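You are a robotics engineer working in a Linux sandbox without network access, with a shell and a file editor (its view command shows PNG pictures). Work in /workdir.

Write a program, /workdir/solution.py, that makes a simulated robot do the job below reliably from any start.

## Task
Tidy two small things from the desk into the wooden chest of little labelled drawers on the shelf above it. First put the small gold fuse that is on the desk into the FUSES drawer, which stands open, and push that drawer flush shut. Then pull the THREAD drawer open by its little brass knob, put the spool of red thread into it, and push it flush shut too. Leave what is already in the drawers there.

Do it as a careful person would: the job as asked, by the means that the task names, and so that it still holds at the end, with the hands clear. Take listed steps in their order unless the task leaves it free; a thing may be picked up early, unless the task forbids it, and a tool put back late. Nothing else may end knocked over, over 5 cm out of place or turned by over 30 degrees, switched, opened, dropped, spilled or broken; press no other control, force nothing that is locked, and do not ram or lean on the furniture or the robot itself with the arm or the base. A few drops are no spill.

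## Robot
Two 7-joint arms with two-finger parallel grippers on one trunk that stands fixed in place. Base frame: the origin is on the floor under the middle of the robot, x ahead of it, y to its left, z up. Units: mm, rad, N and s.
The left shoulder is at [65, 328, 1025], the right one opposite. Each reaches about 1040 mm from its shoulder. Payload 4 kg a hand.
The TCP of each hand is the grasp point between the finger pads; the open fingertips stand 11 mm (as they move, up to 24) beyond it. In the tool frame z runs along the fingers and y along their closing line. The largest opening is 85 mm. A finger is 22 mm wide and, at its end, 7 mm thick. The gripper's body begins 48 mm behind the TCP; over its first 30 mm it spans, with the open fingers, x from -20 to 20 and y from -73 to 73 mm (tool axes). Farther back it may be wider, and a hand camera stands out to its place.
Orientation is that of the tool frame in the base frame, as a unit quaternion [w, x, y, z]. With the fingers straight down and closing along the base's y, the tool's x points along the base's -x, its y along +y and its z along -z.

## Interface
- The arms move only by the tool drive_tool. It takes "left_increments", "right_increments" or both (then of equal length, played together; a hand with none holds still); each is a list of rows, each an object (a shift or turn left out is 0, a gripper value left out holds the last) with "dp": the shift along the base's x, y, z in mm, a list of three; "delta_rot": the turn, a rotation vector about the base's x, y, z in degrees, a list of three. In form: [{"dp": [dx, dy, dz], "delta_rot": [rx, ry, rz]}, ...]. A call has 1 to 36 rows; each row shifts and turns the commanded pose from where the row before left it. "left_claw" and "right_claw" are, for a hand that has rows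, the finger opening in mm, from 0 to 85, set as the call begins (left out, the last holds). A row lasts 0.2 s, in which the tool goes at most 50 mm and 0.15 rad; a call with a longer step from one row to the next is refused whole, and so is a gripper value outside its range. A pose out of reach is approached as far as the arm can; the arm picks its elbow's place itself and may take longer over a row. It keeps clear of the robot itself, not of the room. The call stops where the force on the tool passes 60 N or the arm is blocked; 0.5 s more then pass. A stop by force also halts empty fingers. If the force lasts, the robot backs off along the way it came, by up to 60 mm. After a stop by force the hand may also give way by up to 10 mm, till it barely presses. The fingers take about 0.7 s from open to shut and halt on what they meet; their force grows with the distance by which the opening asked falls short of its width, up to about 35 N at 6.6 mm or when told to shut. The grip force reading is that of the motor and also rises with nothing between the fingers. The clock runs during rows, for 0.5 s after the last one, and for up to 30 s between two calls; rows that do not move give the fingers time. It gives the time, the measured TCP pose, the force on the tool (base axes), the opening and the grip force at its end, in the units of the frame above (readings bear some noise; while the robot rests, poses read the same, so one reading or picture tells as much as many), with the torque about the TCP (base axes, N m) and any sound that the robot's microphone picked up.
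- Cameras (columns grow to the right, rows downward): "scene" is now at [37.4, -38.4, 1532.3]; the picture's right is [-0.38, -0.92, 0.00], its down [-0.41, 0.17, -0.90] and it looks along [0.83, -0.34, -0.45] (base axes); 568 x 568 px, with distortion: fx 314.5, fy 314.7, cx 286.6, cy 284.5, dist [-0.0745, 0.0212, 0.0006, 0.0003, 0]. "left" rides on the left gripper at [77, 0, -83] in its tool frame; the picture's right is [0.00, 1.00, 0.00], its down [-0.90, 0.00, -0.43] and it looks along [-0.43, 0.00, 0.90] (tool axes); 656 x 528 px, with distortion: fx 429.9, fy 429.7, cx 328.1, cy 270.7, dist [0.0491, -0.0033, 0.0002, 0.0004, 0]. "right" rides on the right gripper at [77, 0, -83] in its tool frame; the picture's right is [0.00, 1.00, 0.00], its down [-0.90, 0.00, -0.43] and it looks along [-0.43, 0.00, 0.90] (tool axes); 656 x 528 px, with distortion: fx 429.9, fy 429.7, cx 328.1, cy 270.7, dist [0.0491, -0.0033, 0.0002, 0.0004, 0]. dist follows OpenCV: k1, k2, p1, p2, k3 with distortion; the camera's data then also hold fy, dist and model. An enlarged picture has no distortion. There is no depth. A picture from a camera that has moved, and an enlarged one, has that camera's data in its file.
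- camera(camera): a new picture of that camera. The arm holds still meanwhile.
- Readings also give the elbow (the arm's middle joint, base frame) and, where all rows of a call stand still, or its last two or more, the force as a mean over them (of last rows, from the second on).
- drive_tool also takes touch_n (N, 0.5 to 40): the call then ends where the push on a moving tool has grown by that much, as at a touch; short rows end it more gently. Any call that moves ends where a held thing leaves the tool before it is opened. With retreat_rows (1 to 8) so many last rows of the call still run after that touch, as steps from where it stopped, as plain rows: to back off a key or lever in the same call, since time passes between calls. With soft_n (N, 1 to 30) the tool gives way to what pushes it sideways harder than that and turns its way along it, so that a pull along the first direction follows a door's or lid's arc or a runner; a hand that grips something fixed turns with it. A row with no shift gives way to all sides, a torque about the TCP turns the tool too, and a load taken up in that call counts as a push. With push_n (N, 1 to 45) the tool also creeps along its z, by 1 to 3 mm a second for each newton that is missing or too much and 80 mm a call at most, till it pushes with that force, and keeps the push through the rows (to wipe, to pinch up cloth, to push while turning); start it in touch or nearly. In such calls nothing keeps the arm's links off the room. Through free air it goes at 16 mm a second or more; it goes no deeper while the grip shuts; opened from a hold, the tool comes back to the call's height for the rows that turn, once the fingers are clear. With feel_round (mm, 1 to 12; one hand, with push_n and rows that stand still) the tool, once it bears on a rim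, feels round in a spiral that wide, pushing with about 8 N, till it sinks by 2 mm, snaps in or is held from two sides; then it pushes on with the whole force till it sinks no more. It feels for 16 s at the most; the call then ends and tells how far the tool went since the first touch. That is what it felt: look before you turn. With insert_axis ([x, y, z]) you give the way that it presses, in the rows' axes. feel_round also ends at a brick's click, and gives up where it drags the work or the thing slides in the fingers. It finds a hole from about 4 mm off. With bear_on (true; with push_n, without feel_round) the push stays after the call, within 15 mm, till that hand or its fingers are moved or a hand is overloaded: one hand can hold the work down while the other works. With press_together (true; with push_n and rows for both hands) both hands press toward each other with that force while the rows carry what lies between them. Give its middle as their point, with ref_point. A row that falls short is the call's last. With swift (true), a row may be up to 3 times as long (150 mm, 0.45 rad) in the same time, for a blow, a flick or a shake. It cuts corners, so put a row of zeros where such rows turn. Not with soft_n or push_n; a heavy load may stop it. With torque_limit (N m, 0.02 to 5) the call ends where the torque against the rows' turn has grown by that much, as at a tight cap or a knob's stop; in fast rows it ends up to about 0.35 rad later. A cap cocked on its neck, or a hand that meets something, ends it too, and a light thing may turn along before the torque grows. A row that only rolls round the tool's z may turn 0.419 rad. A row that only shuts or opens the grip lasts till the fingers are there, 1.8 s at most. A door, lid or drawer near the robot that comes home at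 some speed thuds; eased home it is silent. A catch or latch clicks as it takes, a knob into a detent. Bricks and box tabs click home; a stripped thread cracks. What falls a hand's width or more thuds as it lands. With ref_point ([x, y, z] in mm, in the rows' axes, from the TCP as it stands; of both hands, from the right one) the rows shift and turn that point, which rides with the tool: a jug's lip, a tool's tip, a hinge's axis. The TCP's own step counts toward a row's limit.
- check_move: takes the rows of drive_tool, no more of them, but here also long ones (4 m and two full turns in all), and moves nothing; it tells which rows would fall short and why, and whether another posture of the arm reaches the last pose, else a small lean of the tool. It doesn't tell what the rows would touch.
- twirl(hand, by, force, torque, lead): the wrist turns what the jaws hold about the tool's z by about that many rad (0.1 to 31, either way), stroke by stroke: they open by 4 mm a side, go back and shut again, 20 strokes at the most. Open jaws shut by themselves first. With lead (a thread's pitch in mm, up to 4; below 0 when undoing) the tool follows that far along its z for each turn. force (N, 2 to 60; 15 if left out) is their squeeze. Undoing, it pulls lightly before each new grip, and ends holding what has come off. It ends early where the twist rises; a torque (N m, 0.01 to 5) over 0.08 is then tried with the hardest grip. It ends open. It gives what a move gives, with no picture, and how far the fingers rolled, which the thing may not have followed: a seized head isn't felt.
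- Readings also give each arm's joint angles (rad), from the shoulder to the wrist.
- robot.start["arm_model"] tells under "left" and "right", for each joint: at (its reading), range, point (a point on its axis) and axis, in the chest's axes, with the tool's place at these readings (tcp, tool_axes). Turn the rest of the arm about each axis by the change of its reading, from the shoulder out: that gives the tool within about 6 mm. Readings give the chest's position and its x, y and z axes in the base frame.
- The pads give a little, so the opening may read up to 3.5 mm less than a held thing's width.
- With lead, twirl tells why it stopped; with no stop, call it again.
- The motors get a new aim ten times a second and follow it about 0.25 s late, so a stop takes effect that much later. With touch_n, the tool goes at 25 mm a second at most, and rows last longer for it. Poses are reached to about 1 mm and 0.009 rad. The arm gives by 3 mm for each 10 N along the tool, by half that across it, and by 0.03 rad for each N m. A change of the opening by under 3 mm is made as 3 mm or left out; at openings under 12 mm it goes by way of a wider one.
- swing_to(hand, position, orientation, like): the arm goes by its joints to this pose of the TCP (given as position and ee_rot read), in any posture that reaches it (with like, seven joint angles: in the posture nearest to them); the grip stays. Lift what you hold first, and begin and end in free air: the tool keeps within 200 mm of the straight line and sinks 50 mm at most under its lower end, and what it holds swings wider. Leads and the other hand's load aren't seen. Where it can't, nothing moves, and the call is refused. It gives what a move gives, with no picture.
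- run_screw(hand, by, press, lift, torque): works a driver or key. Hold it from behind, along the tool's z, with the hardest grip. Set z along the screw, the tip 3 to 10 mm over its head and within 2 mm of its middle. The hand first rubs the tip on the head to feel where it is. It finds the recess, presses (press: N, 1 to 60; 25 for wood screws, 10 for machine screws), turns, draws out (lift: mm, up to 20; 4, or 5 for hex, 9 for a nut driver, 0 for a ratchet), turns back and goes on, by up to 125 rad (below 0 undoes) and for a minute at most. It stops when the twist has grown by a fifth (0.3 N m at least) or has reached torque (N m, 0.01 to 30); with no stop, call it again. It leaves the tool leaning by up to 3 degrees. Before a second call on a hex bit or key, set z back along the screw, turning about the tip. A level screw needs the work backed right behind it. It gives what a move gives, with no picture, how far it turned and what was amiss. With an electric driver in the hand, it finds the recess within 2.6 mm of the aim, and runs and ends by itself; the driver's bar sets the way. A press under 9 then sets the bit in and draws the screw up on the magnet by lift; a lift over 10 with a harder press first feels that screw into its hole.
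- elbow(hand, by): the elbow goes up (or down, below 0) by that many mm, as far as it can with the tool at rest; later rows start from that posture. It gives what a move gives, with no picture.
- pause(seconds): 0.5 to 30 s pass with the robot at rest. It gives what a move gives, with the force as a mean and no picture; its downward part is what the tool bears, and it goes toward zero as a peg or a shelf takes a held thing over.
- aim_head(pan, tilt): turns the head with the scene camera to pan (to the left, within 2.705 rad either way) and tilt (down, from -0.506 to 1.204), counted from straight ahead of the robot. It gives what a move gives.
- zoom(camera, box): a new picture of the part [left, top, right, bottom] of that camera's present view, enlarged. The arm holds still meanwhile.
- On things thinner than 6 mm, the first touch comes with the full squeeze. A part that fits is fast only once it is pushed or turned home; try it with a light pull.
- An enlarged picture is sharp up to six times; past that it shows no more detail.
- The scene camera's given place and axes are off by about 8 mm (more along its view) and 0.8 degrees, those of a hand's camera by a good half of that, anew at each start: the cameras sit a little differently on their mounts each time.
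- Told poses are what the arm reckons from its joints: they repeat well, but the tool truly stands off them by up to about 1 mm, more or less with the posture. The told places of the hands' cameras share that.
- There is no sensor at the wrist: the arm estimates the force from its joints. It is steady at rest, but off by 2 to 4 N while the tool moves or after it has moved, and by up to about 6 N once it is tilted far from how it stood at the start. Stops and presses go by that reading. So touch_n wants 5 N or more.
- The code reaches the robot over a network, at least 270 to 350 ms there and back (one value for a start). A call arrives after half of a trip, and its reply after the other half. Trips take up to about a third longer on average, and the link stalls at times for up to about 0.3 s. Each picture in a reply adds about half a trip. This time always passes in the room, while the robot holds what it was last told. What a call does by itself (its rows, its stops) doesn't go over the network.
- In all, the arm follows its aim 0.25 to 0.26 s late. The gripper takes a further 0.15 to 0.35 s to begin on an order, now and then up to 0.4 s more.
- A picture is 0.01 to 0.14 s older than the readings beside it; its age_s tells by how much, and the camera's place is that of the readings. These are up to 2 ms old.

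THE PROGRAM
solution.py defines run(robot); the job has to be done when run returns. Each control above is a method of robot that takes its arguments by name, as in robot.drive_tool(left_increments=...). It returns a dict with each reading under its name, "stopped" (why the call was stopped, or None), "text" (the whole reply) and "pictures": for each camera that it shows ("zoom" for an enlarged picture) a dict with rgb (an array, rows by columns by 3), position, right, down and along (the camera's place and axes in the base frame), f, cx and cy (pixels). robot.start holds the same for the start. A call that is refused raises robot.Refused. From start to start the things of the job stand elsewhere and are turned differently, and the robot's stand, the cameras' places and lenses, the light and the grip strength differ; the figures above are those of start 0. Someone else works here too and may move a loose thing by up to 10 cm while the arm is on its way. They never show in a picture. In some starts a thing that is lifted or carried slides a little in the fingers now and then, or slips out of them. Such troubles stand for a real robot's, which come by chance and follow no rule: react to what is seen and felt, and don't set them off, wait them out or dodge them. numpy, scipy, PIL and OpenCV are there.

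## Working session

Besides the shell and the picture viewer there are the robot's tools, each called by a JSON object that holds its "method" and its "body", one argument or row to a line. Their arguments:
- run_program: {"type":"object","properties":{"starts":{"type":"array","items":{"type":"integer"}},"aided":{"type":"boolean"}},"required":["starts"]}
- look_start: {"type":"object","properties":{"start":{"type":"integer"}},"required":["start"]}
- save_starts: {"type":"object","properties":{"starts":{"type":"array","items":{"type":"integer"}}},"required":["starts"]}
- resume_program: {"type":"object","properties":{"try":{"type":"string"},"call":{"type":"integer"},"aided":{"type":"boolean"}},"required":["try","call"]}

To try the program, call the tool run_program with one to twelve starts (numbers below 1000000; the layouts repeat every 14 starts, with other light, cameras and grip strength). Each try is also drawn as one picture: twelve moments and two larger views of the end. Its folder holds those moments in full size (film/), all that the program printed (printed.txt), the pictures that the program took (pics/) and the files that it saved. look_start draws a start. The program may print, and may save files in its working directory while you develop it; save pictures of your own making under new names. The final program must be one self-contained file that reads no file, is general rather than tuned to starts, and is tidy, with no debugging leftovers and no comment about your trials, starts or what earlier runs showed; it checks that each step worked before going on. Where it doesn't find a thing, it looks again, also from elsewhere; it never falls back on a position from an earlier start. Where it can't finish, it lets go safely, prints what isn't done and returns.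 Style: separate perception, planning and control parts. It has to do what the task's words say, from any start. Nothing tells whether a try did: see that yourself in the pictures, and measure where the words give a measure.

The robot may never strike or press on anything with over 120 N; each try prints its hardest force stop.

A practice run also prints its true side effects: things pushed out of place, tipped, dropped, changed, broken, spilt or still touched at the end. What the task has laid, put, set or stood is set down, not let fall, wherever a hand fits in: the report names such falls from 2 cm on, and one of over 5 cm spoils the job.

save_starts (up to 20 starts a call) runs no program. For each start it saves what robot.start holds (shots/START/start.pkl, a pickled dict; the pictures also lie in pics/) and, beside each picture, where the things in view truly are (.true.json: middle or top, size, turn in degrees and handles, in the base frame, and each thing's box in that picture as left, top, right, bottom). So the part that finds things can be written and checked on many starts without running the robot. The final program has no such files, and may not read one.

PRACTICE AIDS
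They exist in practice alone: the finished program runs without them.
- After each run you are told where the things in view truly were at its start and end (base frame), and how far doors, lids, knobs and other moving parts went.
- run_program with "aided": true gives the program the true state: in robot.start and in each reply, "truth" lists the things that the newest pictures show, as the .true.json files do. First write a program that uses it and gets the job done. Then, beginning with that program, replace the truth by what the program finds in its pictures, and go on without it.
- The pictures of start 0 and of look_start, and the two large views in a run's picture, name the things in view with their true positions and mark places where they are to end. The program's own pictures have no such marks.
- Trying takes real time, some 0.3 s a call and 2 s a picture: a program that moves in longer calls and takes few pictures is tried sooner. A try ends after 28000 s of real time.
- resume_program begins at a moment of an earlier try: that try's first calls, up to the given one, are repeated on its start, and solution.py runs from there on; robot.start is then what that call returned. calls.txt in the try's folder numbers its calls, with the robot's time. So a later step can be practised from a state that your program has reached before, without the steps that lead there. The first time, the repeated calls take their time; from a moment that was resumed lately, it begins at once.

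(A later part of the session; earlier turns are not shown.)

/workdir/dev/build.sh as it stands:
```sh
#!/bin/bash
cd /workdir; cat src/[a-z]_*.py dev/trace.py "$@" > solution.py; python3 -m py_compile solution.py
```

```bash
cd /workdir && cat dev/trace.py dev/falsecheck.py dev/ed.py dev/sum.sh dev/tr.sh dev/lib.py; ls runs shots
```

```text
# ---- development trace
import json, pickle, time, traceback
np.set_printoptions(precision=1, suppress=True, linewidth=200)
_log = open("trace.txt", "w"); _n = [0]; TRUTH = {}
def LOG(*a):
    print(*a, file=_log, flush=True)
LAST = []
def _upd(r):
    if r.get("truth"): LAST[:] = r["truth"]
    for t in r.get("truth", []):
        if t["name"] == "thread spool":
            if "centre" not in t: continue
            if t["centre"][2] > 1200 and t["centre"][2] < 1263: continue
        TRUTH[t["name"]] = t
_call = Link.call
def _traced(self, name, **a):
    _n[0] += 1; q0 = self.readings.get(a.get("hand", "") + "_joint angles"); t0 = self.readings["time_s"]
    try: r = _call(self, name, **a)
    except Trouble as e:
        LOG(_n[0], name, "REFUSED", str(e)[:200]); raise
    _upd(r)
    side = a.get("hand") or ("left" if "left_increments" in a else "right" if "right_increments" in a else None)
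    opts = {k: v for k, v in a.items() if "increments" not in k and k not in ("position", "orientation", "like", "hand")}
    if name == "check_move":
        if any("short" in k for k in r): LOG(_n[0], name, r["text"][:160])
    elif side:
        LOG(_n[0], name[:5], side[0], len(a.get(side + "_increments", [])), opts or "", "t", r["time_s"], r[side + "_position"], "F", r[side + "_wrist_force"], "op", r[side + "_opening"],
            "q", np.round(r[side + "_joint angles"], 1).tolist(), "elz", round(r[side + "_elbow"][2]), r["stopped"] or "", ("dq %.2f off %.2f dt %.1f" % (np.abs(np.array(a["like"]) - q0).max(), np.abs(np.array(a["like"]) - r[side + "_joint angles"]).max(), r["time_s"] - t0)) if "like" in a else "", *[x for x in r["text"].split("\n") if "heard" in x])
    else: LOG(_n[0], name, opts)
    return r
Link.call = _traced
_t0 = time.process_time()
def _true(name):
    t = TRUTH.get(name); return None if t is None else np.array(t["centre"])
_NAME = {"fuse": "plug fuse", "spool": "thread spool"}
META = {"groups": []}; JOB = []
def _hook(owner, name, after):
    f = getattr(owner, name) if not isinstance(owner, dict) else owner[name]
    def g(*a, **k):
        n0 = _n[0]
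        try: r = f(*a, **k)
        except Trouble as e:
            LOG("##", name, "raised", type(e).__name__, e); raise
        try: after(r, n0, *a, **k)
        except Exception: LOG("## hook failed", traceback.format_exc()[-300:])
        return r
    if isinstance(owner, dict): owner[name] = g
    else: setattr(owner, name, g)
def _err(kind, p):
    t = _true(_NAME[kind.name]); return None if t is None else (p - t).round(1)
def _cal(r, n0, job, cell):
    JOB[:] = [job]; t = TRUTH.get("fuses drawer")
    if t and _n[0] > n0:
        a = unit(t["axis"]); o = np.array(t["handles"][0]) - a * t["now"]; c = job.chest
        LOG("## cal", job.hand.side, c.slot(job.cells["FUSES"]).into(o) - [-24, 0, -30], round(wrap(c.heading - heading_of(-a)), 2), job.hand.mount_error.round(2).tolist())
_hook(Job, "put_hand_to_work", _cal)
_hook(Job, "check_opening", lambda r, n0, job, word: LOG("## opening", word, round(r, 1), TRUTH.get(word.lower() + " drawer", {}).get("now")))
_hook(Job, "survey", lambda r, n0, job, kind, spot: LOG("## survey", kind.name, spot, "z", job.desk_z, r and ("free", round(float(r.desk.stands_free), 2), "lying" if is_lying(r.thing) else float(r.thing.axes[2, 2]), "err", _err(kind, r.thing.origin))))
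def _gr(r, n0, job, site, dp):
    g = r; kind = site.kind; LOG("## grip", kind.name, "head", round(wrap(heading_of(g.pose.axes[:, 2]) - job.chest.heading)), "pitch", round(np.degrees(np.arcsin(-g.pose.axes[2, 2]))), "/", dp, "op", g.opening, "clear %.1f cost %.0f" % (g.clearance, g.cost), g.for_drawer)
_hook(Job, "choose_grip", _gr)
for _k in ("pick_up", "set_down", "put_in", "pull_open", "push_shut", "locate"): _hook(Job, _k, lambda r, n0, *a, _k=_k: LOG("##", _k, "done; cpu", round(time.process_time() - _t0)))
_hook(globals(), "find_things", lambda r, n0, v, kind, *a: LOG("#  find", [(s.pose.origin[:2].round().tolist(), round(float(s.promise), 2), "L" * int(is_lying(s.pose))) for s in r[:3]]))
_hook(globals(), "fit_resting", lambda r, n0, vs, t, kind, st: (len(vs) > 1 or len(st) == 1) and LOG("## fit", len(vs), r.pose.origin, round(r.likeness, 2), "L" * int(is_lying(r.pose)), _err(kind, r.pose.origin)))
_hook(Job, "look_inside", lambda r, n0, job, word: LOG("## inside", word, [(t["name"][:6], job.chest.drawer(job.cells[word]).into(t["centre"]).round().tolist(), t.get("tilt")) for t in LAST if t["name"] in ("thread spool", "plug fuse") and "centre" in t and t["centre"][2] > 1200 and abs(job.chest.drawer(job.cells[word]).into(t["centre"])[1]) < 50]))
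_hook(globals(), "changed_area", lambda r, n0, *a: LOG("## inside changed", r))
_hook(globals(), "standing_spools", lambda r, n0, *a: LOG("## spools", np.round(r, 1).tolist()))
def _lg(self, opening, f=Hand.set_opening):
    job = JOB[0]; h = self.hold; cell = [c for c, o in job.chest.openings.items() if o > 50 and self.pose.origin[2] > 1200]
    if h is not None and cell:
        d = job.chest.drawer(cell[0]); P = d.into(self.pose.out(h.points())); t = _true(_NAME[h.kind.name])
        LOG("## release", h.kind.name, "at", d.into(self.pose.out(h.pose.origin)), "fall %.1f" % (P[:, 2].min() - FLOOR_Z), "pitch", round(np.degrees(np.arcsin(-self.pose.axes[2, 2]))), "yaw", round(wrap(heading_of(self.pose.axes[:, 2]) - job.chest.heading)))
    if h is not None and not cell: LOG("## release on desk", self.pose.out(h.points())[:, 2].min() - job.desk_z)
    f(self, opening)
Hand.set_opening = _lg
def _look(self, f=Hand.look):
    v = f(self); job = JOB[0] if JOB else None
    if job:
        if self.hold and _true(_NAME[self.hold.kind.name]) is not None:
            t = TRUTH[_NAME[self.hold.kind.name]]; LOG("## held off", np.array(t["centre"]) - self.pose.out(self.hold.pose.origin), "tilt", t.get("tilt"), "op", self.opening)
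        META["groups"].append(dict(n=_n[0], side=self.side, mount=self.mount_error.copy(), opening=self.opening, tool=(self.pose.origin, self.pose.axes), by=[s.name for s in traceback.extract_stack()[-4:-1]],
            hold=self.hold and (self.hold.kind.name, self.hold.pose.origin, self.hold.pose.axes), chest=(job.chest.origin, job.chest.heading, job.chest.cells, dict(job.chest.openings)), cells=job.cells, desk_z=job.desk_z, truth=dict(TRUTH)))
        pickle.dump(META, open("meta.pkl", "wb"))
    return v
Hand.look = _look
_run = run
def run(robot):
    _upd(robot.start)
    try: _run(robot)
    except Exception: print(traceback.format_exc()[-900:])
_sv = Job.locate
def _loc(self, kind, focus, seen):
    site = _sv(self, kind, focus, seen)
    if kind is FUSE and not seen:
        f = self.chest.slot(self.cells["FUSES"]); own = _true("plug fuse")
        for name, xy in (("brooch", (-349, -284)), ("cup", (-329, 426)), ("aids", (-333, 120)), ("glasses", (-349, -100)), ("pillbox", (-228, -420)), ("battery", (-349, -520))):
            spot = np.r_[f.out([*xy, 0])[:2], self.desk_z]
            views = list(self.hand.views_from(self.chest, survey_viewpoints(self.hand.arm, self.chest, spot, CLOSE_EYES)))
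            LOG("## FALSE", name, len(views))
            if len(views) > 2:
                for K in (FUSE, SPOOL): locate_near(views, K, spot, 70.0)
    return site
Job.locate = _loc
def sub(f,a,b):
    f='/workdir/src/'+f; s=open(f).read(); assert s.count(a)==1,(f,a,s.count(a)); open(f,'w').write(s.replace(a,b))
def cut(f,a,b,new):
    f='/workdir/src/'+f; s=open(f).read(); i=s.index(a); j=s.index(b,i) if b else len(s); open(f,'w').write(s[:i]+new+s[j:])
#!/bin/bash
# key lines of traces
for r in "$@"; do echo "== $r: $(grep -c ' swing ' /workdir/runs/$r/trace.txt) swings, max twist $(grep -oE ' q \[[^]]*\]' /workdir/runs/$r/trace.txt | tr -d 'q[],' | awk '{for(i=1;i<=7;i+=2){v=$i<0?-$i:$i; if(v>m[i])m[i]=v}} END{print m[1],m[3],m[5],m[7]}')"
grep -E "^## ($PAT|grip|release|inside|held|hook|.*raised)|REFUSED|check_move" /workdir/runs/$r/trace.txt | sed -E 's/^## //; s/array\(//g; s/np.float64//g; s/, /,/g; s/ +/ /g' | cut -c1-150; grep -oE "heard.{0,60}" /workdir/runs/$r/trace.txt; done
#!/bin/bash
# compact trace: tr.sh run from to
sed -E 's/array\(//g; s/np.float64//g; s/ elz [0-9]+//; s/, /,/g; s/ +/ /g' /workdir/runs/$1/trace.txt | grep -v " camera " | sed -n "$2,$3p" | cut -c1-${4:-190}
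import glob,sys,json
import numpy as np
from PIL import Image
src=''.join(open(f).read() for f in sorted(glob.glob('/workdir/src/[a-z]_*.py')))
exec(compile(src,'sol','exec'))
from cam import load
from common import truth,frame
import common
np.set_printoptions(precision=2,suppress=True,linewidth=160)
def save(a,n='m'): Image.fromarray(np.clip(a,0,255).astype(np.uint8)).save(f'/workdir/pics/{n}.png')
def tile(ims,cols):
    ims=[np.dstack([i]*3) if i.ndim==2 else i for i in ims]
    h=max(i.shape[0] for i in ims);w=max(i.shape[1] for i in ims)
    W=np.zeros((h*((len(ims)+cols-1)//cols),w*cols,3),np.uint8)
    for k,i in enumerate(ims): W[h*(k//cols):h*(k//cols)+i.shape[0],w*(k%cols):w*(k%cols)+i.shape[1]]=np.clip(i,0,255)
    return W
def true_chest(s):
    o,R=frame(s%14); return Chest(o+R@[24,0,1289],heading_of(R[:,0]),[(i,j) for i in range(-1,5) for j in range(4)],{(0,0):110.})
import pickle
def groups(run):
    m=pickle.load(open(f'/workdir/runs/{run}/meta.pkl','rb'))
    calls=[int(l.split()[0]) for l in open(f'/workdir/runs/{run}/trace.txt') if l.split()[1] in('camera','zoom')]
    F=dict(zip(calls,[f for f in sorted(glob.glob(f'/workdir/runs/{run}/pics/*.png')) if '/000_' not in f]))
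    for kind,side,ns,T,op in m['groups']:
        c=Chest(*m['chest'],dict(op)); c.names=m['cells']
        yield kind,[hview(F[n],m['mount'][side].copy()) for n in ns],T,c
RUNS=['007_start8','008_start21','009_start14','009_start15','009_start16','009_start19']

def tool_of(v):
    A=np.array([[0,1,0],[-.9031,0,-.4294],[-.4294,0,.9031]]).T
    R=v.told.axes@A.T; return Pose(v.told.origin-R@[77,0,-83],R)
def hview(f,mount,w=85):
    v=View(load(f),mount); v.hide([tool_of(v).out(p) for p in finger_parts(w)]); return v
def looks(run):
    """every hand look of a traced run: (meta dict, View)"""
    m=pickle.load(open(f'/workdir/runs/{run}/meta.pkl','rb'))
    calls=[int(l.split()[0]) for l in open(f'/workdir/runs/{run}/trace.txt') if len(l.split())>1 and l.split()[1] in('camera','zoom')]
    F=dict(zip(calls,[f for f in sorted(glob.glob(f'/workdir/runs/{run}/pics/*.png')) if '/000_' not in f]))
    for g in m['groups']:
        g['file']=F[g['n']]; g['tool']=Pose(*g['tool']); g['chest']=Chest(*g['chest'])
        if g['hold']: K=FUSE if g['hold'][0]=='fuse' else SPOOL; g['hold']=Hold(K,Pose(*g['hold'][1:]),0)
        yield g
def view_of(g):
    v=View(load(g['file']),g['mount']); v.hide([g['tool'].out(p) for p in finger_parts(round(g['opening']))]); return v
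runs:
002_start8
003_start8
004_start8
005_start0
005_start9
006_start15
006_start18
006_start20
006_start23
006_start24
006_start9
007_start8
008_start14
008_start15
008_start16
008_start17
008_start21
009_start14
009_start15
009_start16
009_start19
010_start14
010_start21
011_start17
011_start8
012_start16
012_start8
012_start9
013_start19
013_start25

shots:
0
1
10
11
12
13
2
3
4
5
6
7
8
9
```

```bash
cd /workdir && cat src/[a-z]_*.py > solution.py && python3 -m py_compile solution.py && wc solution.py
```

```text
 1778 10213 88968 solution.py
```

{"method": "run_program", "body": {
  "starts": [1,4]
}}

```text
start 1: the program ran to its end; ended at 406 s after 145 calls; force stops 0; side effects: none; picture: runs/014_start1/film.png
truly, at the start (base frame, mm): plug fuse middle [548.0, 547.0, 774.0], turned -142.0 degrees; fuses drawer middle [894.0, 244.0, 1261.0], slid to 110.0 (shut 0.0, open 115.0); thread drawer middle [1004.0, 139.0, 1261.0], slid to 0.0 (shut 0.0, open 115.0); thread spool middle [641.0, 221.0, 782.0], turned 42.0 degrees; rechargeable battery middle [580.0, -353.0, 766.0], turned -90.0 degrees; rechargeable battery middle [580.0, -308.0, 766.0], turned -90.0 degrees; rechargeable battery middle [580.0, -263.0, 766.0], turned -90.0 degrees; right hearing aid middle [596.0, 321.0, 765.0], turned -90.0 degrees; left hearing aid middle [596.0, 401.0, 765.0], turned -90.0 degrees; shopping list middle [580.0, -480.0, 761.0], its own corners [[506.0, -436.0, 760.0], [515.0, -536.0, 761.0], [654.0, -524.0, 760.0], [645.0, -424.0, 760.0]], 100% lying open
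truly, at the end (base frame, mm): fuses drawer middle [1004.0, 244.0, 1261.0], slid to -0.0 (shut 0.0, open 115.0); thread drawer middle [1004.0, 139.0, 1261.0], slid to -0.0 (shut 0.0, open 115.0); thread spool middle [976.0, 117.0, 1261.0], turned 67.0 degrees; rechargeable battery middle [580.0, -353.0, 766.0], turned -90.0 degrees; rechargeable battery middle [580.0, -308.0, 766.0], turned -90.0 degrees; left hearing aid middle [596.0, 401.0, 765.0], turned -90.0 degrees; shopping list middle [580.0, -480.0, 761.0], its own corners [[506.0, -436.0, 760.0], [515.0, -536.0, 761.0], [654.0, -524.0, 760.0], [645.0, -424.0, 760.0]], 100% lying open; right hearing aid middle [596.0, 321.0, 765.0], turned -90.0 degrees; rechargeable battery middle [580.0, -263.0, 766.0], turned -90.0 degrees; paid stamp middle [560.0, -620.0, 794.0], turned -90.0 degrees; Sunday evening lid middle [701.0, -278.0, 784.0], turned to -0.0 degrees (shut 0.0, open 125.0)
truly, parts that move: fuses drawer slides from 0 (shut) to 115 (open) mm: 110 at the start, -0 to 110 on the way, -0 at the end; thread drawer slides from 0 (shut) to 115 (open) mm: 0 at the start, 0 to 109.3 on the way, -0 at the end; Sunday evening lid turns from 0 (shut) to 125 (open) degrees: -0 at the start, -0 to -0 on the way, -0 at the end; chalk drawer slides from 0 (shut) to 115 (open) mm: 0 at the start, 0 to 0 on the way, 0 at the end; spares drawer slides from 0 (shut) to 115 (open) mm: 0 at the start, 0 to 0 on the way, 0 at the end; magnets drawer slides from 0 (shut) to 115 (open) mm: 0 at the start, 0 to 0 on the way, 0 at the end; dice drawer slides from 0 (shut) to 115 (open) mm: 0 at the start, 0 to 0 on the way, 0 at the end; rings drawer slides from 0 (shut) to 115 (open) mm: 0 at the start, 0 to 0 on the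 way, 0 at the end
The fuse and the spool are in their drawers, and both drawers are shut.

start 4: the program ran to its end; ended at 394 s after 145 calls; force stops 0; side effects: none; picture: runs/014_start4/film.png
truly, at the start (base frame, mm): plug fuse middle [575.0, 494.0, 774.0], turned 111.0 degrees; fuses drawer middle [894.0, 244.0, 1261.0], slid to 110.0 (shut 0.0, open 115.0); thread drawer middle [1004.0, 139.0, 1261.0], slid to 0.0 (shut 0.0, open 115.0); thread spool middle [672.0, 289.0, 782.0], turned 169.0 degrees; rechargeable battery middle [580.0, -353.0, 766.0], turned -90.0 degrees; rechargeable battery middle [580.0, -308.0, 766.0], turned -90.0 degrees; rechargeable battery middle [580.0, -263.0, 766.0], turned -90.0 degrees; right hearing aid middle [596.0, 321.0, 765.0], turned -90.0 degrees; left hearing aid middle [596.0, 401.0, 765.0], turned -90.0 degrees; shopping list middle [580.0, -480.0, 761.0], its own corners [[506.0, -436.0, 760.0], [515.0, -536.0, 761.0], [654.0, -524.0, 760.0], [645.0, -424.0, 760.0]], 100% lying open
truly, at the end (base frame, mm): fuses drawer middle [1004.0, 244.0, 1261.0], slid to -0.0 (shut 0.0, open 115.0); thread drawer middle [1004.0, 139.0, 1261.0], slid to -0.0 (shut 0.0, open 115.0); thread spool middle [981.0, 119.0, 1261.0], turned 166.0 degrees; rechargeable battery middle [580.0, -353.0, 766.0], turned -90.0 degrees; rechargeable battery middle [580.0, -308.0, 766.0], turned -90.0 degrees; left hearing aid middle [596.0, 401.0, 765.0], turned -90.0 degrees; shopping list middle [580.0, -480.0, 761.0], its own corners [[506.0, -436.0, 760.0], [515.0, -536.0, 761.0], [654.0, -524.0, 760.0], [645.0, -424.0, 760.0]], 100% lying open; right hearing aid middle [596.0, 321.0, 765.0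], turned -90.0 degrees; rechargeable battery middle [580.0, -263.0, 766.0], turned -90.0 degrees; paid stamp middle [560.0, -620.0, 794.0], turned -90.0 degrees
truly, parts that move: fuses drawer slides from 0 (shut) to 115 (open) mm: 110 at the start, -0 to 110.3 on the way, -0 at the end; thread drawer slides from 0 (shut) to 115 (open) mm: 0 at the start, 0 to 108.2 on the way, -0 at the end; chalk drawer slides from 0 (shut) to 115 (open) mm: 0 at the start, 0 to 0 on the way, 0 at the end; spares drawer slides from 0 (shut) to 115 (open) mm: 0 at the start, 0 to 0 on the way, 0 at the end; magnets drawer slides from 0 (shut) to 115 (open) mm: 0 at the start, 0 to 0 on the way, 0 at the end; rings drawer slides from 0 (shut) to 115 (open) mm: 0 at the start, 0 to 0 on the way, 0 at the end; dice drawer slides from 0 (shut) to 115 (open) mm: 0 at the start, 0 to 0 on the way, 0 at the end; beads drawer slides from 0 (shut) to 115 (open) mm: 0 at the start, 0 to 0 on the way, 0 at the end
The fuse and the spool are in their drawers, and both drawers are shut.
```

```bash
cd /workdir && cp solution.py dev/clean_v1.txt && dev/build.sh
```

```text
(no output)
```

{"method": "run_program", "body": {
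  "starts": [6,10,12,13,30,35],
  "aided": true
}}

```text
start 6: the program ran to its end; ended at 441 s after 163 calls; force stops 0; side effects: none; picture: runs/015_start6/film.png
truly, at the start (base frame, mm): plug fuse middle [769.0, -220.0, 774.0], turned -30.0 degrees; fuses drawer middle [734.0, -601.0, 1261.0], slid to 110.0 (shut 0.0, open 115.0); thread drawer middle [737.0, -753.0, 1261.0], slid to 0.0 (shut 0.0, open 115.0); thread spool middle [503.0, -459.0, 782.0], turned -33.0 degrees; reading glasses middle [410.0, -481.0, 769.0], turned -135.0 degrees; right hearing aid middle [577.0, -336.0, 765.0], turned -135.0 degrees; brooch middle [311.0, -580.0, 766.0], turned -135.0 degrees
truly, at the end (base frame, mm): fuses drawer middle [812.0, -679.0, 1261.0], slid to -0.0 (shut 0.0, open 115.0); thread drawer middle [737.0, -753.0, 1261.0], slid to -0.0 (shut 0.0, open 115.0); reading glasses middle [410.0, -481.0, 769.0], turned -135.0 degrees; right hearing aid middle [577.0, -336.0, 765.0], turned -135.0 degrees; brooch middle [311.0, -580.0, 766.0], turned -135.0 degrees; ultrasonic cleaner clean key middle [483.0, -660.0, 793.0], slid to -0.0 (shut 0.0, open 4.0); left hearing aid middle [634.0, -279.0, 765.0], turned -135.0 degrees; ultrasonic cleaner lid middle [578.0, -691.0, 862.0], turned to -0.0 degrees (shut 0.0, open 105.0); hearing aid dryer dry key middle [692.0, -458.0, 791.0], slid to -0.0 (shut 0.0, open 4.0)
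truly, parts that move: fuses drawer slides from 0 (shut) to 115 (open) mm: 110 at the start, -0 to 110 on the way, -0 at the end; thread drawer slides from 0 (shut) to 115 (open) mm: 0 at the start, 0 to 109 on the way, -0 at the end; ultrasonic cleaner clean key slides from 0 (shut) to 4 (open) mm: -0 at the start, -0 to -0 on the way, -0 at the end; ultrasonic cleaner lid turns from 0 (shut) to 105 (open) degrees: -0 at the start, -0 to -0 on the way, -0 at the end; hearing aid dryer dry key slides from 0 (shut) to 4 (open) mm: -0 at the start, -0 to -0 on the way, -0 at the end; magnets drawer slides from 0 (shut) to 115 (open) mm: 0 at the start, 0 to 0 on the way, 0 at the end; rings drawer slides from 0 (shut) to 115 (open) mm: 0 at the start, 0 to 0 on the way, 0 at the end; chalk drawer slides from 0 (shut) to 115 (open) mm: 0 at the start, 0 to 0 on the way, 0 at the end
The fuse and the spool are in their drawers, and both drawers are shut.

start 10: the program ran to its end; ended at 389 s after 144 calls; force stops 0; side effects: none; picture: runs/015_start10/film.png
truly, at the start (base frame, mm): plug fuse middle [671.0, 37.0, 774.0], turned -146.0 degrees; fuses drawer middle [894.0, -56.0, 1261.0], slid to 110.0 (shut 0.0, open 115.0); thread drawer middle [1004.0, -161.0, 1261.0], slid to 0.0 (shut 0.0, open 115.0); thread spool middle [657.0, -95.0, 782.0], turned 131.0 degrees; pill cup middle [600.0, 370.0, 780.0], turned -90.0 degrees; brooch middle [580.0, -340.0, 766.0], turned -90.0 degrees; reading glasses middle [580.0, -200.0, 769.0], turned -90.0 degrees
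truly, at the end (base frame, mm): plug fuse middle [1043.0, -79.0, 1252.0], turned 138.0 degrees; fuses drawer middle [1004.0, -56.0, 1261.0], slid to -0.0 (shut 0.0, open 115.0); thread drawer middle [1004.0, -161.0, 1261.0], slid to -0.0 (shut 0.0, open 115.0); thread spool middle [979.0, -178.0, 1261.0], turned 162.0 degrees; pill cup middle [600.0, 370.0, 780.0], turned -90.0 degrees; brooch middle [580.0, -340.0, 766.0], turned -90.0 degrees; rechargeable battery middle [580.0, -563.0, 766.0], turned -90.0 degrees; plant mister trigger middle [743.0, 564.0, 964.0], turned to -0.0 degrees (shut 0.0, open 24.0); plant mister middle [712.0, 576.0, 908.0], turned 70.0 degrees; reading glasses middle [580.0, -200.0, 769.0], turned -90.0 degrees; rechargeable battery middle [580.0, -608.0, 766.0], turned -90.0 degrees; Monday evening lid middle [701.0, -422.0, 784.0], turned to -0.0 degrees (shut 0.0, open 125.0); Tuesday evening lid middle [701.0, -448.0, 784.0], turned to -0.0 degrees (shut 0.0, open 125.0); Wednesday evening lid middle [701.0, -474.0, 784.0], turned to -0.0 degrees (shut 0.0, open 125.0); Thursday evening lid middle [701.0, -500.0, 784.0], turned to -0.0 degrees (shut 0.0, open 125.0)
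truly, parts that move: fuses drawer slides from 0 (shut) to 115 (open) mm: 110 at the start, -0 to 110.3 on the way, -0 at the end; thread drawer slides from 0 (shut) to 115 (open) mm: 0 at the start, 0 to 107.9 on the way, -0 at the end; plant mister trigger turns from 0 (shut) to 24 (open) degrees: -0 at the start, -0 to -0 on the way, -0 at the end; Monday evening lid turns from 0 (shut) to 125 (open) degrees: -0 at the start, -0 to -0 on the way, -0 at the end; Tuesday evening lid turns from 0 (shut) to 125 (open) degrees: -0 at the start, -0 to -0 on the way, -0 at the end; Wednesday evening lid turns from 0 (shut) to 125 (open) degrees: -0 at the start, -0 to -0 on the way, -0 at the end; Thursday evening lid turns from 0 (shut) to 125 (open) degrees: -0 at the start, -0 to -0 on the way, -0 at the end; magnets drawer slides from 0 (shut) to 115 (open) mm: 0 at the start, 0 to 0 on the way, 0 at the end
The fuse and the spool are in their drawers, and both drawers are shut.

start 12: the program ran to its end; ended at 396 s after 147 calls; force stops 0; side effects: none; picture: runs/015_start12/film.png
truly, at the start (base frame, mm): plug fuse middle [694.0, 429.0, 774.0], turned 100.0 degrees; fuses drawer middle [894.0, 244.0, 1261.0], slid to 110.0 (shut 0.0, open 115.0); thread drawer middle [1004.0, 139.0, 1261.0], slid to 0.0 (shut 0.0, open 115.0); thread spool middle [711.0, 282.0, 782.0], turned -93.0 degrees; rechargeable battery middle [580.0, -353.0, 766.0], turned -90.0 degrees; rechargeable battery middle [580.0, -308.0, 766.0], turned -90.0 degrees; rechargeable battery middle [580.0, -263.0, 766.0], turned -90.0 degrees; right hearing aid middle [596.0, 321.0, 765.0], turned -90.0 degrees; left hearing aid middle [596.0, 401.0, 765.0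], turned -90.0 degrees; shopping list middle [580.0, -480.0, 761.0], its own corners [[506.0, -436.0, 760.0], [515.0, -536.0, 761.0], [654.0, -524.0, 760.0], [645.0, -424.0, 760.0]], 100% lying open
truly, at the end (base frame, mm): fuses drawer middle [1004.0, 244.0, 1261.0], slid to 0.0 (shut 0.0, open 115.0); thread drawer middle [1004.0, 139.0, 1261.0], slid to -0.0 (shut 0.0, open 115.0); thread spool middle [984.0, 118.0, 1261.0], turned -115.0 degrees; rechargeable battery middle [580.0, -353.0, 766.0], turned -90.0 degrees; rechargeable battery middle [580.0, -308.0, 766.0], turned -90.0 degrees; left hearing aid middle [596.0, 401.0, 765.0], turned -90.0 degrees; shopping list middle [580.0, -480.0, 761.0], its own corners [[506.0, -436.0, 760.0], [515.0, -536.0, 761.0], [654.0, -524.0, 760.0], [645.0, -424.0, 760.0]], 100% lying open; right hearing aid middle [596.0, 321.0, 765.0], turned -90.0 degrees; rechargeable battery middle [580.0, -263.0, 766.0], turned -90.0 degrees; paid stamp middle [560.0, -620.0, 794.0], turned -90.0 degrees
truly, parts that move: fuses drawer slides from 0 (shut) to 115 (open) mm: 110 at the start, -0 to 110.1 on the way, 0 at the end; thread drawer slides from 0 (shut) to 115 (open) mm: 0 at the start, 0 to 108.9 on the way, -0 at the end; chalk drawer slides from 0 (shut) to 115 (open) mm: 0 at the start, 0 to 0 on the way, 0 at the end; magnets drawer slides from 0 (shut) to 115 (open) mm: 0 at the start, 0 to 0 on the way, 0 at the end; spares drawer slides from 0 (shut) to 115 (open) mm: 0 at the start, 0 to 0 on the way, 0 at the end; rings drawer slides from 0 (shut) to 115 (open) mm: 0 at the start, 0 to 0 on the way, 0 at the end; dice drawer slides from 0 (shut) to 115 (open) mm: 0 at the start, 0 to 0 on the way, 0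 at the end; beads drawer slides from 0 (shut) to 115 (open) mm: 0 at the start, 0 to 0 on the way, 0 at the end
The fuse and the spool are in their drawers, and both drawers are shut.

start 13: the program ran to its end; ended at 457 s after 163 calls; force stops 0; side effects: none; picture: runs/015_start13/film.png
truly, at the start (base frame, mm): plug fuse middle [769.0, 462.0, 774.0], turned -61.0 degrees; fuses drawer middle [894.0, 244.0, 1261.0], slid to 110.0 (shut 0.0, open 115.0); thread drawer middle [1004.0, 139.0, 1261.0], slid to 0.0 (shut 0.0, open 115.0); thread spool middle [714.0, 315.0, 782.0], turned -5.0 degrees; rechargeable battery middle [580.0, -353.0, 766.0], turned -90.0 degrees; rechargeable battery middle [580.0, -308.0, 766.0], turned -90.0 degrees; rechargeable battery middle [580.0, -263.0, 766.0], turned -90.0 degrees; right hearing aid middle [596.0, 321.0, 765.0], turned -90.0 degrees; left hearing aid middle [596.0, 401.0, 765.0], turned -90.0 degrees; shopping list middle [580.0, -480.0, 761.0], its own corners [[506.0, -436.0, 760.0], [515.0, -536.0, 761.0], [654.0, -524.0, 760.0], [645.0, -424.0, 760.0]], 100% lying open
truly, at the end (base frame, mm): plug fuse middle [991.0, 249.0, 1253.0], turned -79.0 degrees; fuses drawer middle [1004.0, 244.0, 1261.0], slid to -0.0 (shut 0.0, open 115.0); thread drawer middle [1004.0, 139.0, 1261.0], slid to -0.0 (shut 0.0, open 115.0); thread spool middle [983.0, 120.0, 1261.0], turned -49.0 degrees; rechargeable battery middle [580.0, -353.0, 766.0], turned -90.0 degrees; rechargeable battery middle [580.0, -308.0, 766.0], turned -90.0 degrees; left hearing aid middle [596.0, 401.0, 765.0], turned -90.0 degrees; shopping list middle [580.0, -480.0, 761.0], its own corners [[506.0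, -436.0, 760.0], [515.0, -536.0, 761.0], [654.0, -524.0, 760.0], [645.0, -424.0, 760.0]], 100% lying open; right hearing aid middle [596.0, 321.0, 765.0], turned -90.0 degrees; rechargeable battery middle [580.0, -263.0, 766.0], turned -90.0 degrees; paid stamp middle [560.0, -620.0, 794.0], turned -90.0 degrees
truly, parts that move: fuses drawer slides from 0 (shut) to 115 (open) mm: 110 at the start, -0 to 110 on the way, -0 at the end; thread drawer slides from 0 (shut) to 115 (open) mm: 0 at the start, 0 to 109.5 on the way, -0 at the end; chalk drawer slides from 0 (shut) to 115 (open) mm: 0 at the start, 0 to 0 on the way, 0 at the end; spares drawer slides from 0 (shut) to 115 (open) mm: 0 at the start, 0 to 0 on the way, 0 at the end; magnets drawer slides from 0 (shut) to 115 (open) mm: 0 at the start, 0 to 0 on the way, 0 at the end; dice drawer slides from 0 (shut) to 115 (open) mm: 0 at the start, 0 to 0 on the way, 0 at the end; rings drawer slides from 0 (shut) to 115 (open) mm: 0 at the start, 0 to 0 on the way, 0 at the end; beads drawer slides from 0 (shut) to 115 (open) mm: 0 at the start, 0 to 0 on the way, 0 at the end
The fuse and the spool are in their drawers, and both drawers are shut.

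start 30: the program ran to its end; ended at 391 s after 153 calls; force stops 0; side effects: none; picture: runs/015_start30/film.png
truly, at the start (base frame, mm): plug fuse middle [652.0, -239.0, 774.0], turned 13.0 degrees; fuses drawer middle [663.0, -672.0, 1261.0], slid to 110.0 (shut 0.0, open 115.0); thread spool middle [602.0, -600.0, 782.0], turned -162.0 degrees; right hearing aid middle [507.0, -406.0, 765.0], turned -135.0 degrees; left hearing aid middle [563.0, -350.0, 765.0], turned -135.0 degrees; reading glasses middle [339.0, -552.0, 769.0], turned -135.0 degrees
truly, at the end (base frame, mm): fuses drawer middle [741.0, -749.0, 1261.0], slid to 0.0 (shut 0.0, open 115.0); thread drawer middle [667.0, -824.0, 1261.0], slid to -0.0 (shut 0.0, open 115.0); right hearing aid middle [507.0, -406.0, 765.0], turned -135.0 degrees; reading glasses middle [339.0, -552.0, 769.0], turned -135.0 degrees; left hearing aid middle [563.0, -350.0, 765.0], turned -135.0 degrees; hearing aid dryer dry key middle [621.0, -529.0, 791.0], slid to -0.0 (shut 0.0, open 4.0); hearing aid dryer lid middle [689.0, -562.0, 821.0], turned to -0.0 degrees (shut 0.0, open 105.0); brooch middle [240.0, -651.0, 766.0], turned -135.0 degrees
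truly, parts that move: fuses drawer slides from 0 (shut) to 115 (open) mm: 110 at the start, -0 to 110 on the way, 0 at the end; hearing aid dryer dry key slides from 0 (shut) to 4 (open) mm: -0 at the start, -0 to -0 on the way, -0 at the end; hearing aid dryer lid turns from 0 (shut) to 105 (open) degrees: -0 at the start, -0 to -0 on the way, -0 at the end; thread drawer slides from 0 (shut) to 115 (open) mm: 0 at the start, 0 to 109.5 on the way, -0 at the end; magnets drawer slides from 0 (shut) to 115 (open) mm: 0 at the start, 0 to 0 on the way, 0 at the end; chalk drawer slides from 0 (shut) to 115 (open) mm: 0 at the start, 0 to 0 on the way, 0 at the end; rings drawer slides from 0 (shut) to 115 (open) mm: 0 at the start, 0 to 0 on the way, 0 at the end; beads drawer slides from 0 (shut) to 115 (open) mm: 0 at the start, 0 to 0 on the way, 0 at the end
The fuse and the spool are in their drawers, and both drawers are shut.

start 35: the program ran to its end; ended at 404 s after 151 calls; force stops 0; side effects: none; picture: runs/015_start35/film.png
truly, at the start (base frame, mm): plug fuse middle [665.0, -146.0, 774.0], turned -124.0 degrees; thread drawer middle [667.0, -753.0, 1261.0], slid to 0.0 (shut 0.0, open 115.0); thread spool middle [602.0, -592.0, 782.0], turned 44.0 degrees; right hearing aid middle [507.0, -336.0, 765.0], turned -135.0 degrees; reading glasses middle [339.0, -481.0, 769.0], turned -135.0 degrees; left hearing aid middle [563.0, -279.0, 765.0], turned -135.0 degrees; hearing aid dryer dry key middle [621.0, -458.0, 791.0], slid to -0.0 (shut 0.0, open 4.0)
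truly, at the end (base frame, mm): fuses drawer middle [741.0, -679.0, 1261.0], slid to -0.0 (shut 0.0, open 115.0); thread drawer middle [667.0, -753.0, 1261.0], slid to -0.0 (shut 0.0, open 115.0); reading glasses middle [339.0, -481.0, 769.0], turned -135.0 degrees; right hearing aid middle [507.0, -336.0, 765.0], turned -135.0 degrees; hearing aid dryer dry key middle [621.0, -458.0, 791.0], slid to -0.0 (shut 0.0, open 4.0); left hearing aid middle [563.0, -279.0, 765.0], turned -135.0 degrees; ultrasonic cleaner lid middle [508.0, -691.0, 862.0], turned to -0.0 degrees (shut 0.0, open 105.0); ultrasonic cleaner clean key middle [412.0, -660.0, 793.0], slid to -0.0 (shut 0.0, open 4.0); hearing aid dryer lid middle [689.0, -491.0, 821.0], turned to -0.0 degrees (shut 0.0, open 105.0); hearing aid dryer middle [674.0, -476.0, 787.0], turned -135.0 degrees; ultrasonic cleaner middle [490.0, -674.0, 807.0], turned -135.0 degrees
truly, parts that move: thread drawer slides from 0 (shut) to 115 (open) mm: 0 at the start, 0 to 109.4 on the way, -0 at the end; hearing aid dryer dry key slides from 0 (shut) to 4 (open) mm: -0 at the start, -0 to -0 on the way, -0 at the end; ultrasonic cleaner lid turns from 0 (shut) to 105 (open) degrees: -0 at the start, -0 to -0 on the way, -0 at the end; ultrasonic cleaner clean key slides from 0 (shut) to 4 (open) mm: -0 at the start, -0 to -0 on the way, -0 at the end; hearing aid dryer lid turns from 0 (shut) to 105 (open) degrees: -0 at the start, -0 to -0 on the way, -0 at the end; fuses drawer slides from 0 (shut) to 115 (open) mm: 110 at the start, -0 to 110.1 on the way, -0 at the end; magnets drawer slides from 0 (shut) to 115 (open) mm: 0 at the start, 0 to 0 on the way, 0 at the end; rings drawer slides from 0 (shut) to 115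 (open) mm: 0 at the start, 0 to 0 on the way, 0 at the end
The fuse and the spool are in their drawers, and both drawers are shut.
```

```bash
cd /workdir; PAT='XXX' dev/sum.sh 015_start6 015_start10 015_start12 015_start13 015_start30 015_start35
```

```text
== 015_start6: 49 swings, max twist 2.5 1.3 2.4 2.2
inside FUSES []
39 swing_to REFUSED swing_to was refused: it found no way there; nothing moved
grip fuse head 54 pitch 39 / 39.0 op 37 clear 15.6 cost 0 True
release fuse at [ 57.6 -8.2 -11.6] fall 24.3 pitch 39 yaw 6
inside FUSES [('plug f',[90.0,-20.0,-37.0],101)]
inside changed 645
inside THREAD [('thread',[38.0,12.0,-28.0],0),('thread',[93.0,-12.0,-28.0],0)]
grip spool head -38 pitch 33 / 33.0 op 46 clear 13.5 cost 3 True
release spool at [ 53.9 -20.1 4.8] fall 32.6 pitch 33 yaw 54
inside THREAD [('thread',[55.0,-17.0,-28.0],0),('thread',[38.0,12.0,-28.0],0),('thread',[93.0,-12.0,-28.0],0)]
inside changed 1021
== 015_start10: 40 swings, max twist 1.4 1.4 2.6 3.1
inside FUSES []
grip fuse head 7 pitch 29 / 21.0 op 37 clear 13.5 cost 4 True
51 swing_to REFUSED swing_to was refused: it found no way there; nothing moved
release fuse at [40.5 9.2 5. ] fall 39.1 pitch 21 yaw 30
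inside FUSES [('plug f',[117.0,-24.0,-38.0],101)]
inside changed 486
inside THREAD [('thread',[38.0,12.0,-29.0],0),('thread',[93.0,-12.0,-29.0],0)]
grip spool head -15 pitch 22 / 18.0 op 46 clear 11.3 cost 10 True
117 swing_to REFUSED swing_to was refused: it found no way there; nothing moved
release spool at [ 53.6 -18.3 7.4] fall 35.2 pitch 21 yaw 12
inside THREAD [('thread',[52.0,-17.0,-29.0],0),('thread',[38.0,12.0,-29.0],0),('thread',[93.0,-12.0,-29.0],0)]
inside changed 864
== 015_start12: 44 swings, max twist 1.2 1.1 3.0 2.4
inside FUSES []
grip fuse head 3 pitch 31 / 27.0 op 37 clear 15.9 cost 2 True
release fuse at [57.9 7.1 -2.9] fall 32.2 pitch 27 yaw 0
inside FUSES [('plug f',[113.0,-22.0,-35.0],101)]
inside changed 662
inside THREAD [('thread',[34.0,13.0,-26.0],0),('thread',[89.0,-11.0,-26.0],0)]
grip spool head 8 pitch 21 / 21.0 op 46 clear 13.2 cost 4 True
release spool at [ 51.6 -20. 3.1] fall 31.0 pitch 21 yaw -18
inside THREAD [('thread',[54.0,-20.0,-26.0],0),('thread',[34.0,13.0,-26.0],0),('thread',[89.0,-11.0,-26.0],0)]
inside changed 948
heard: thud
== 015_start13: 51 swings, max twist 1.3 1.1 3.0 3.0
inside FUSES []
grip fuse head 11 pitch 31 / 27.0 op 37 clear 18.3 cost 1 True
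release fuse at [57.9 6.8 -3.6] fall 31.5 pitch 27 yaw 0
inside FUSES [('plug f',[63.0,4.0,-37.0],0)]
inside changed 503
inside THREAD [('thread',[37.0,11.0,-29.0],0),('thread',[92.0,-13.0,-29.0],0)]
grip spool head 23 pitch 21 / 21.0 op 46 clear 13.2 cost 4 True
135 swing_to REFUSED swing_to was refused: it found no way there; nothing moved
release spool at [ 54.3 -19.3 3.2] fall 31.2 pitch 21 yaw -18
inside THREAD [('thread',[54.0,-20.0,-29.0],0),('thread',[36.0,11.0,-29.0],0),('thread',[92.0,-13.0,-29.0],0)]
inside changed 921
heard: thud
== 015_start30: 39 swings, max twist 1.4 2.6 3 3.1
inside FUSES []
grip fuse head 54 pitch 45 / 45.0 op 37 clear 46.5 cost 0 True
release fuse at [ 57.8 -6.1 -13.6] fall 21.6 pitch 42 yaw 12
inside FUSES [('plug f',[63.0,-3.0,-37.0],0)]
inside changed 537
inside THREAD [('thread',[37.0,12.0,-29.0],0),('thread',[93.0,-12.0,-29.0],0)]
grip spool head 36 pitch 33 / 33.0 op 46 clear 13.2 cost 1 True
122 swing_to REFUSED swing_to was refused: it found no way there; nothing moved
release spool at [ 55.7 -17.8 3.8] fall 31.7 pitch 33 yaw 48
inside THREAD [('thread',[54.0,-17.0,-29.0],0),('thread',[37.0,12.0,-29.0],0),('thread',[93.0,-12.0,-29.0],0)]
inside changed 877
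== 015_start35: 46 swings, max twist 2.4 1.4 3.1 3.0
inside FUSES []
grip fuse head 62 pitch 45 / 45.0 op 37 clear 38.2 cost 0 True
release fuse at [ 51.7 -8.4 -14.2] fall 21.8 pitch 45 yaw 0
inside FUSES [('plug f',[51.0,-6.0,-36.0],0)]
inside changed 494
inside THREAD [('thread',[36.0,11.0,-28.0],0),('thread',[91.0,-13.0,-28.0],0)]
grip spool head -47 pitch 46 / 42.0 op 38 clear 3.5 cost 60 True
127 check_move right hand would fall short: row 1 (row 1: joint 7 at its end (1 is at the shoulder); short by 34.0 mm and 0.0 rad; another posture of 
release spool at [ 53.9 -21.5 2.9] fall 29.9 pitch 42 yaw 0
inside THREAD [('thread',[52.0,-19.0,-28.0],0),('thread',[36.0,11.0,-28.0],0),('thread',[91.0,-13.0,-28.0],0)]
inside changed 884
heard: thud
heard: thud
```

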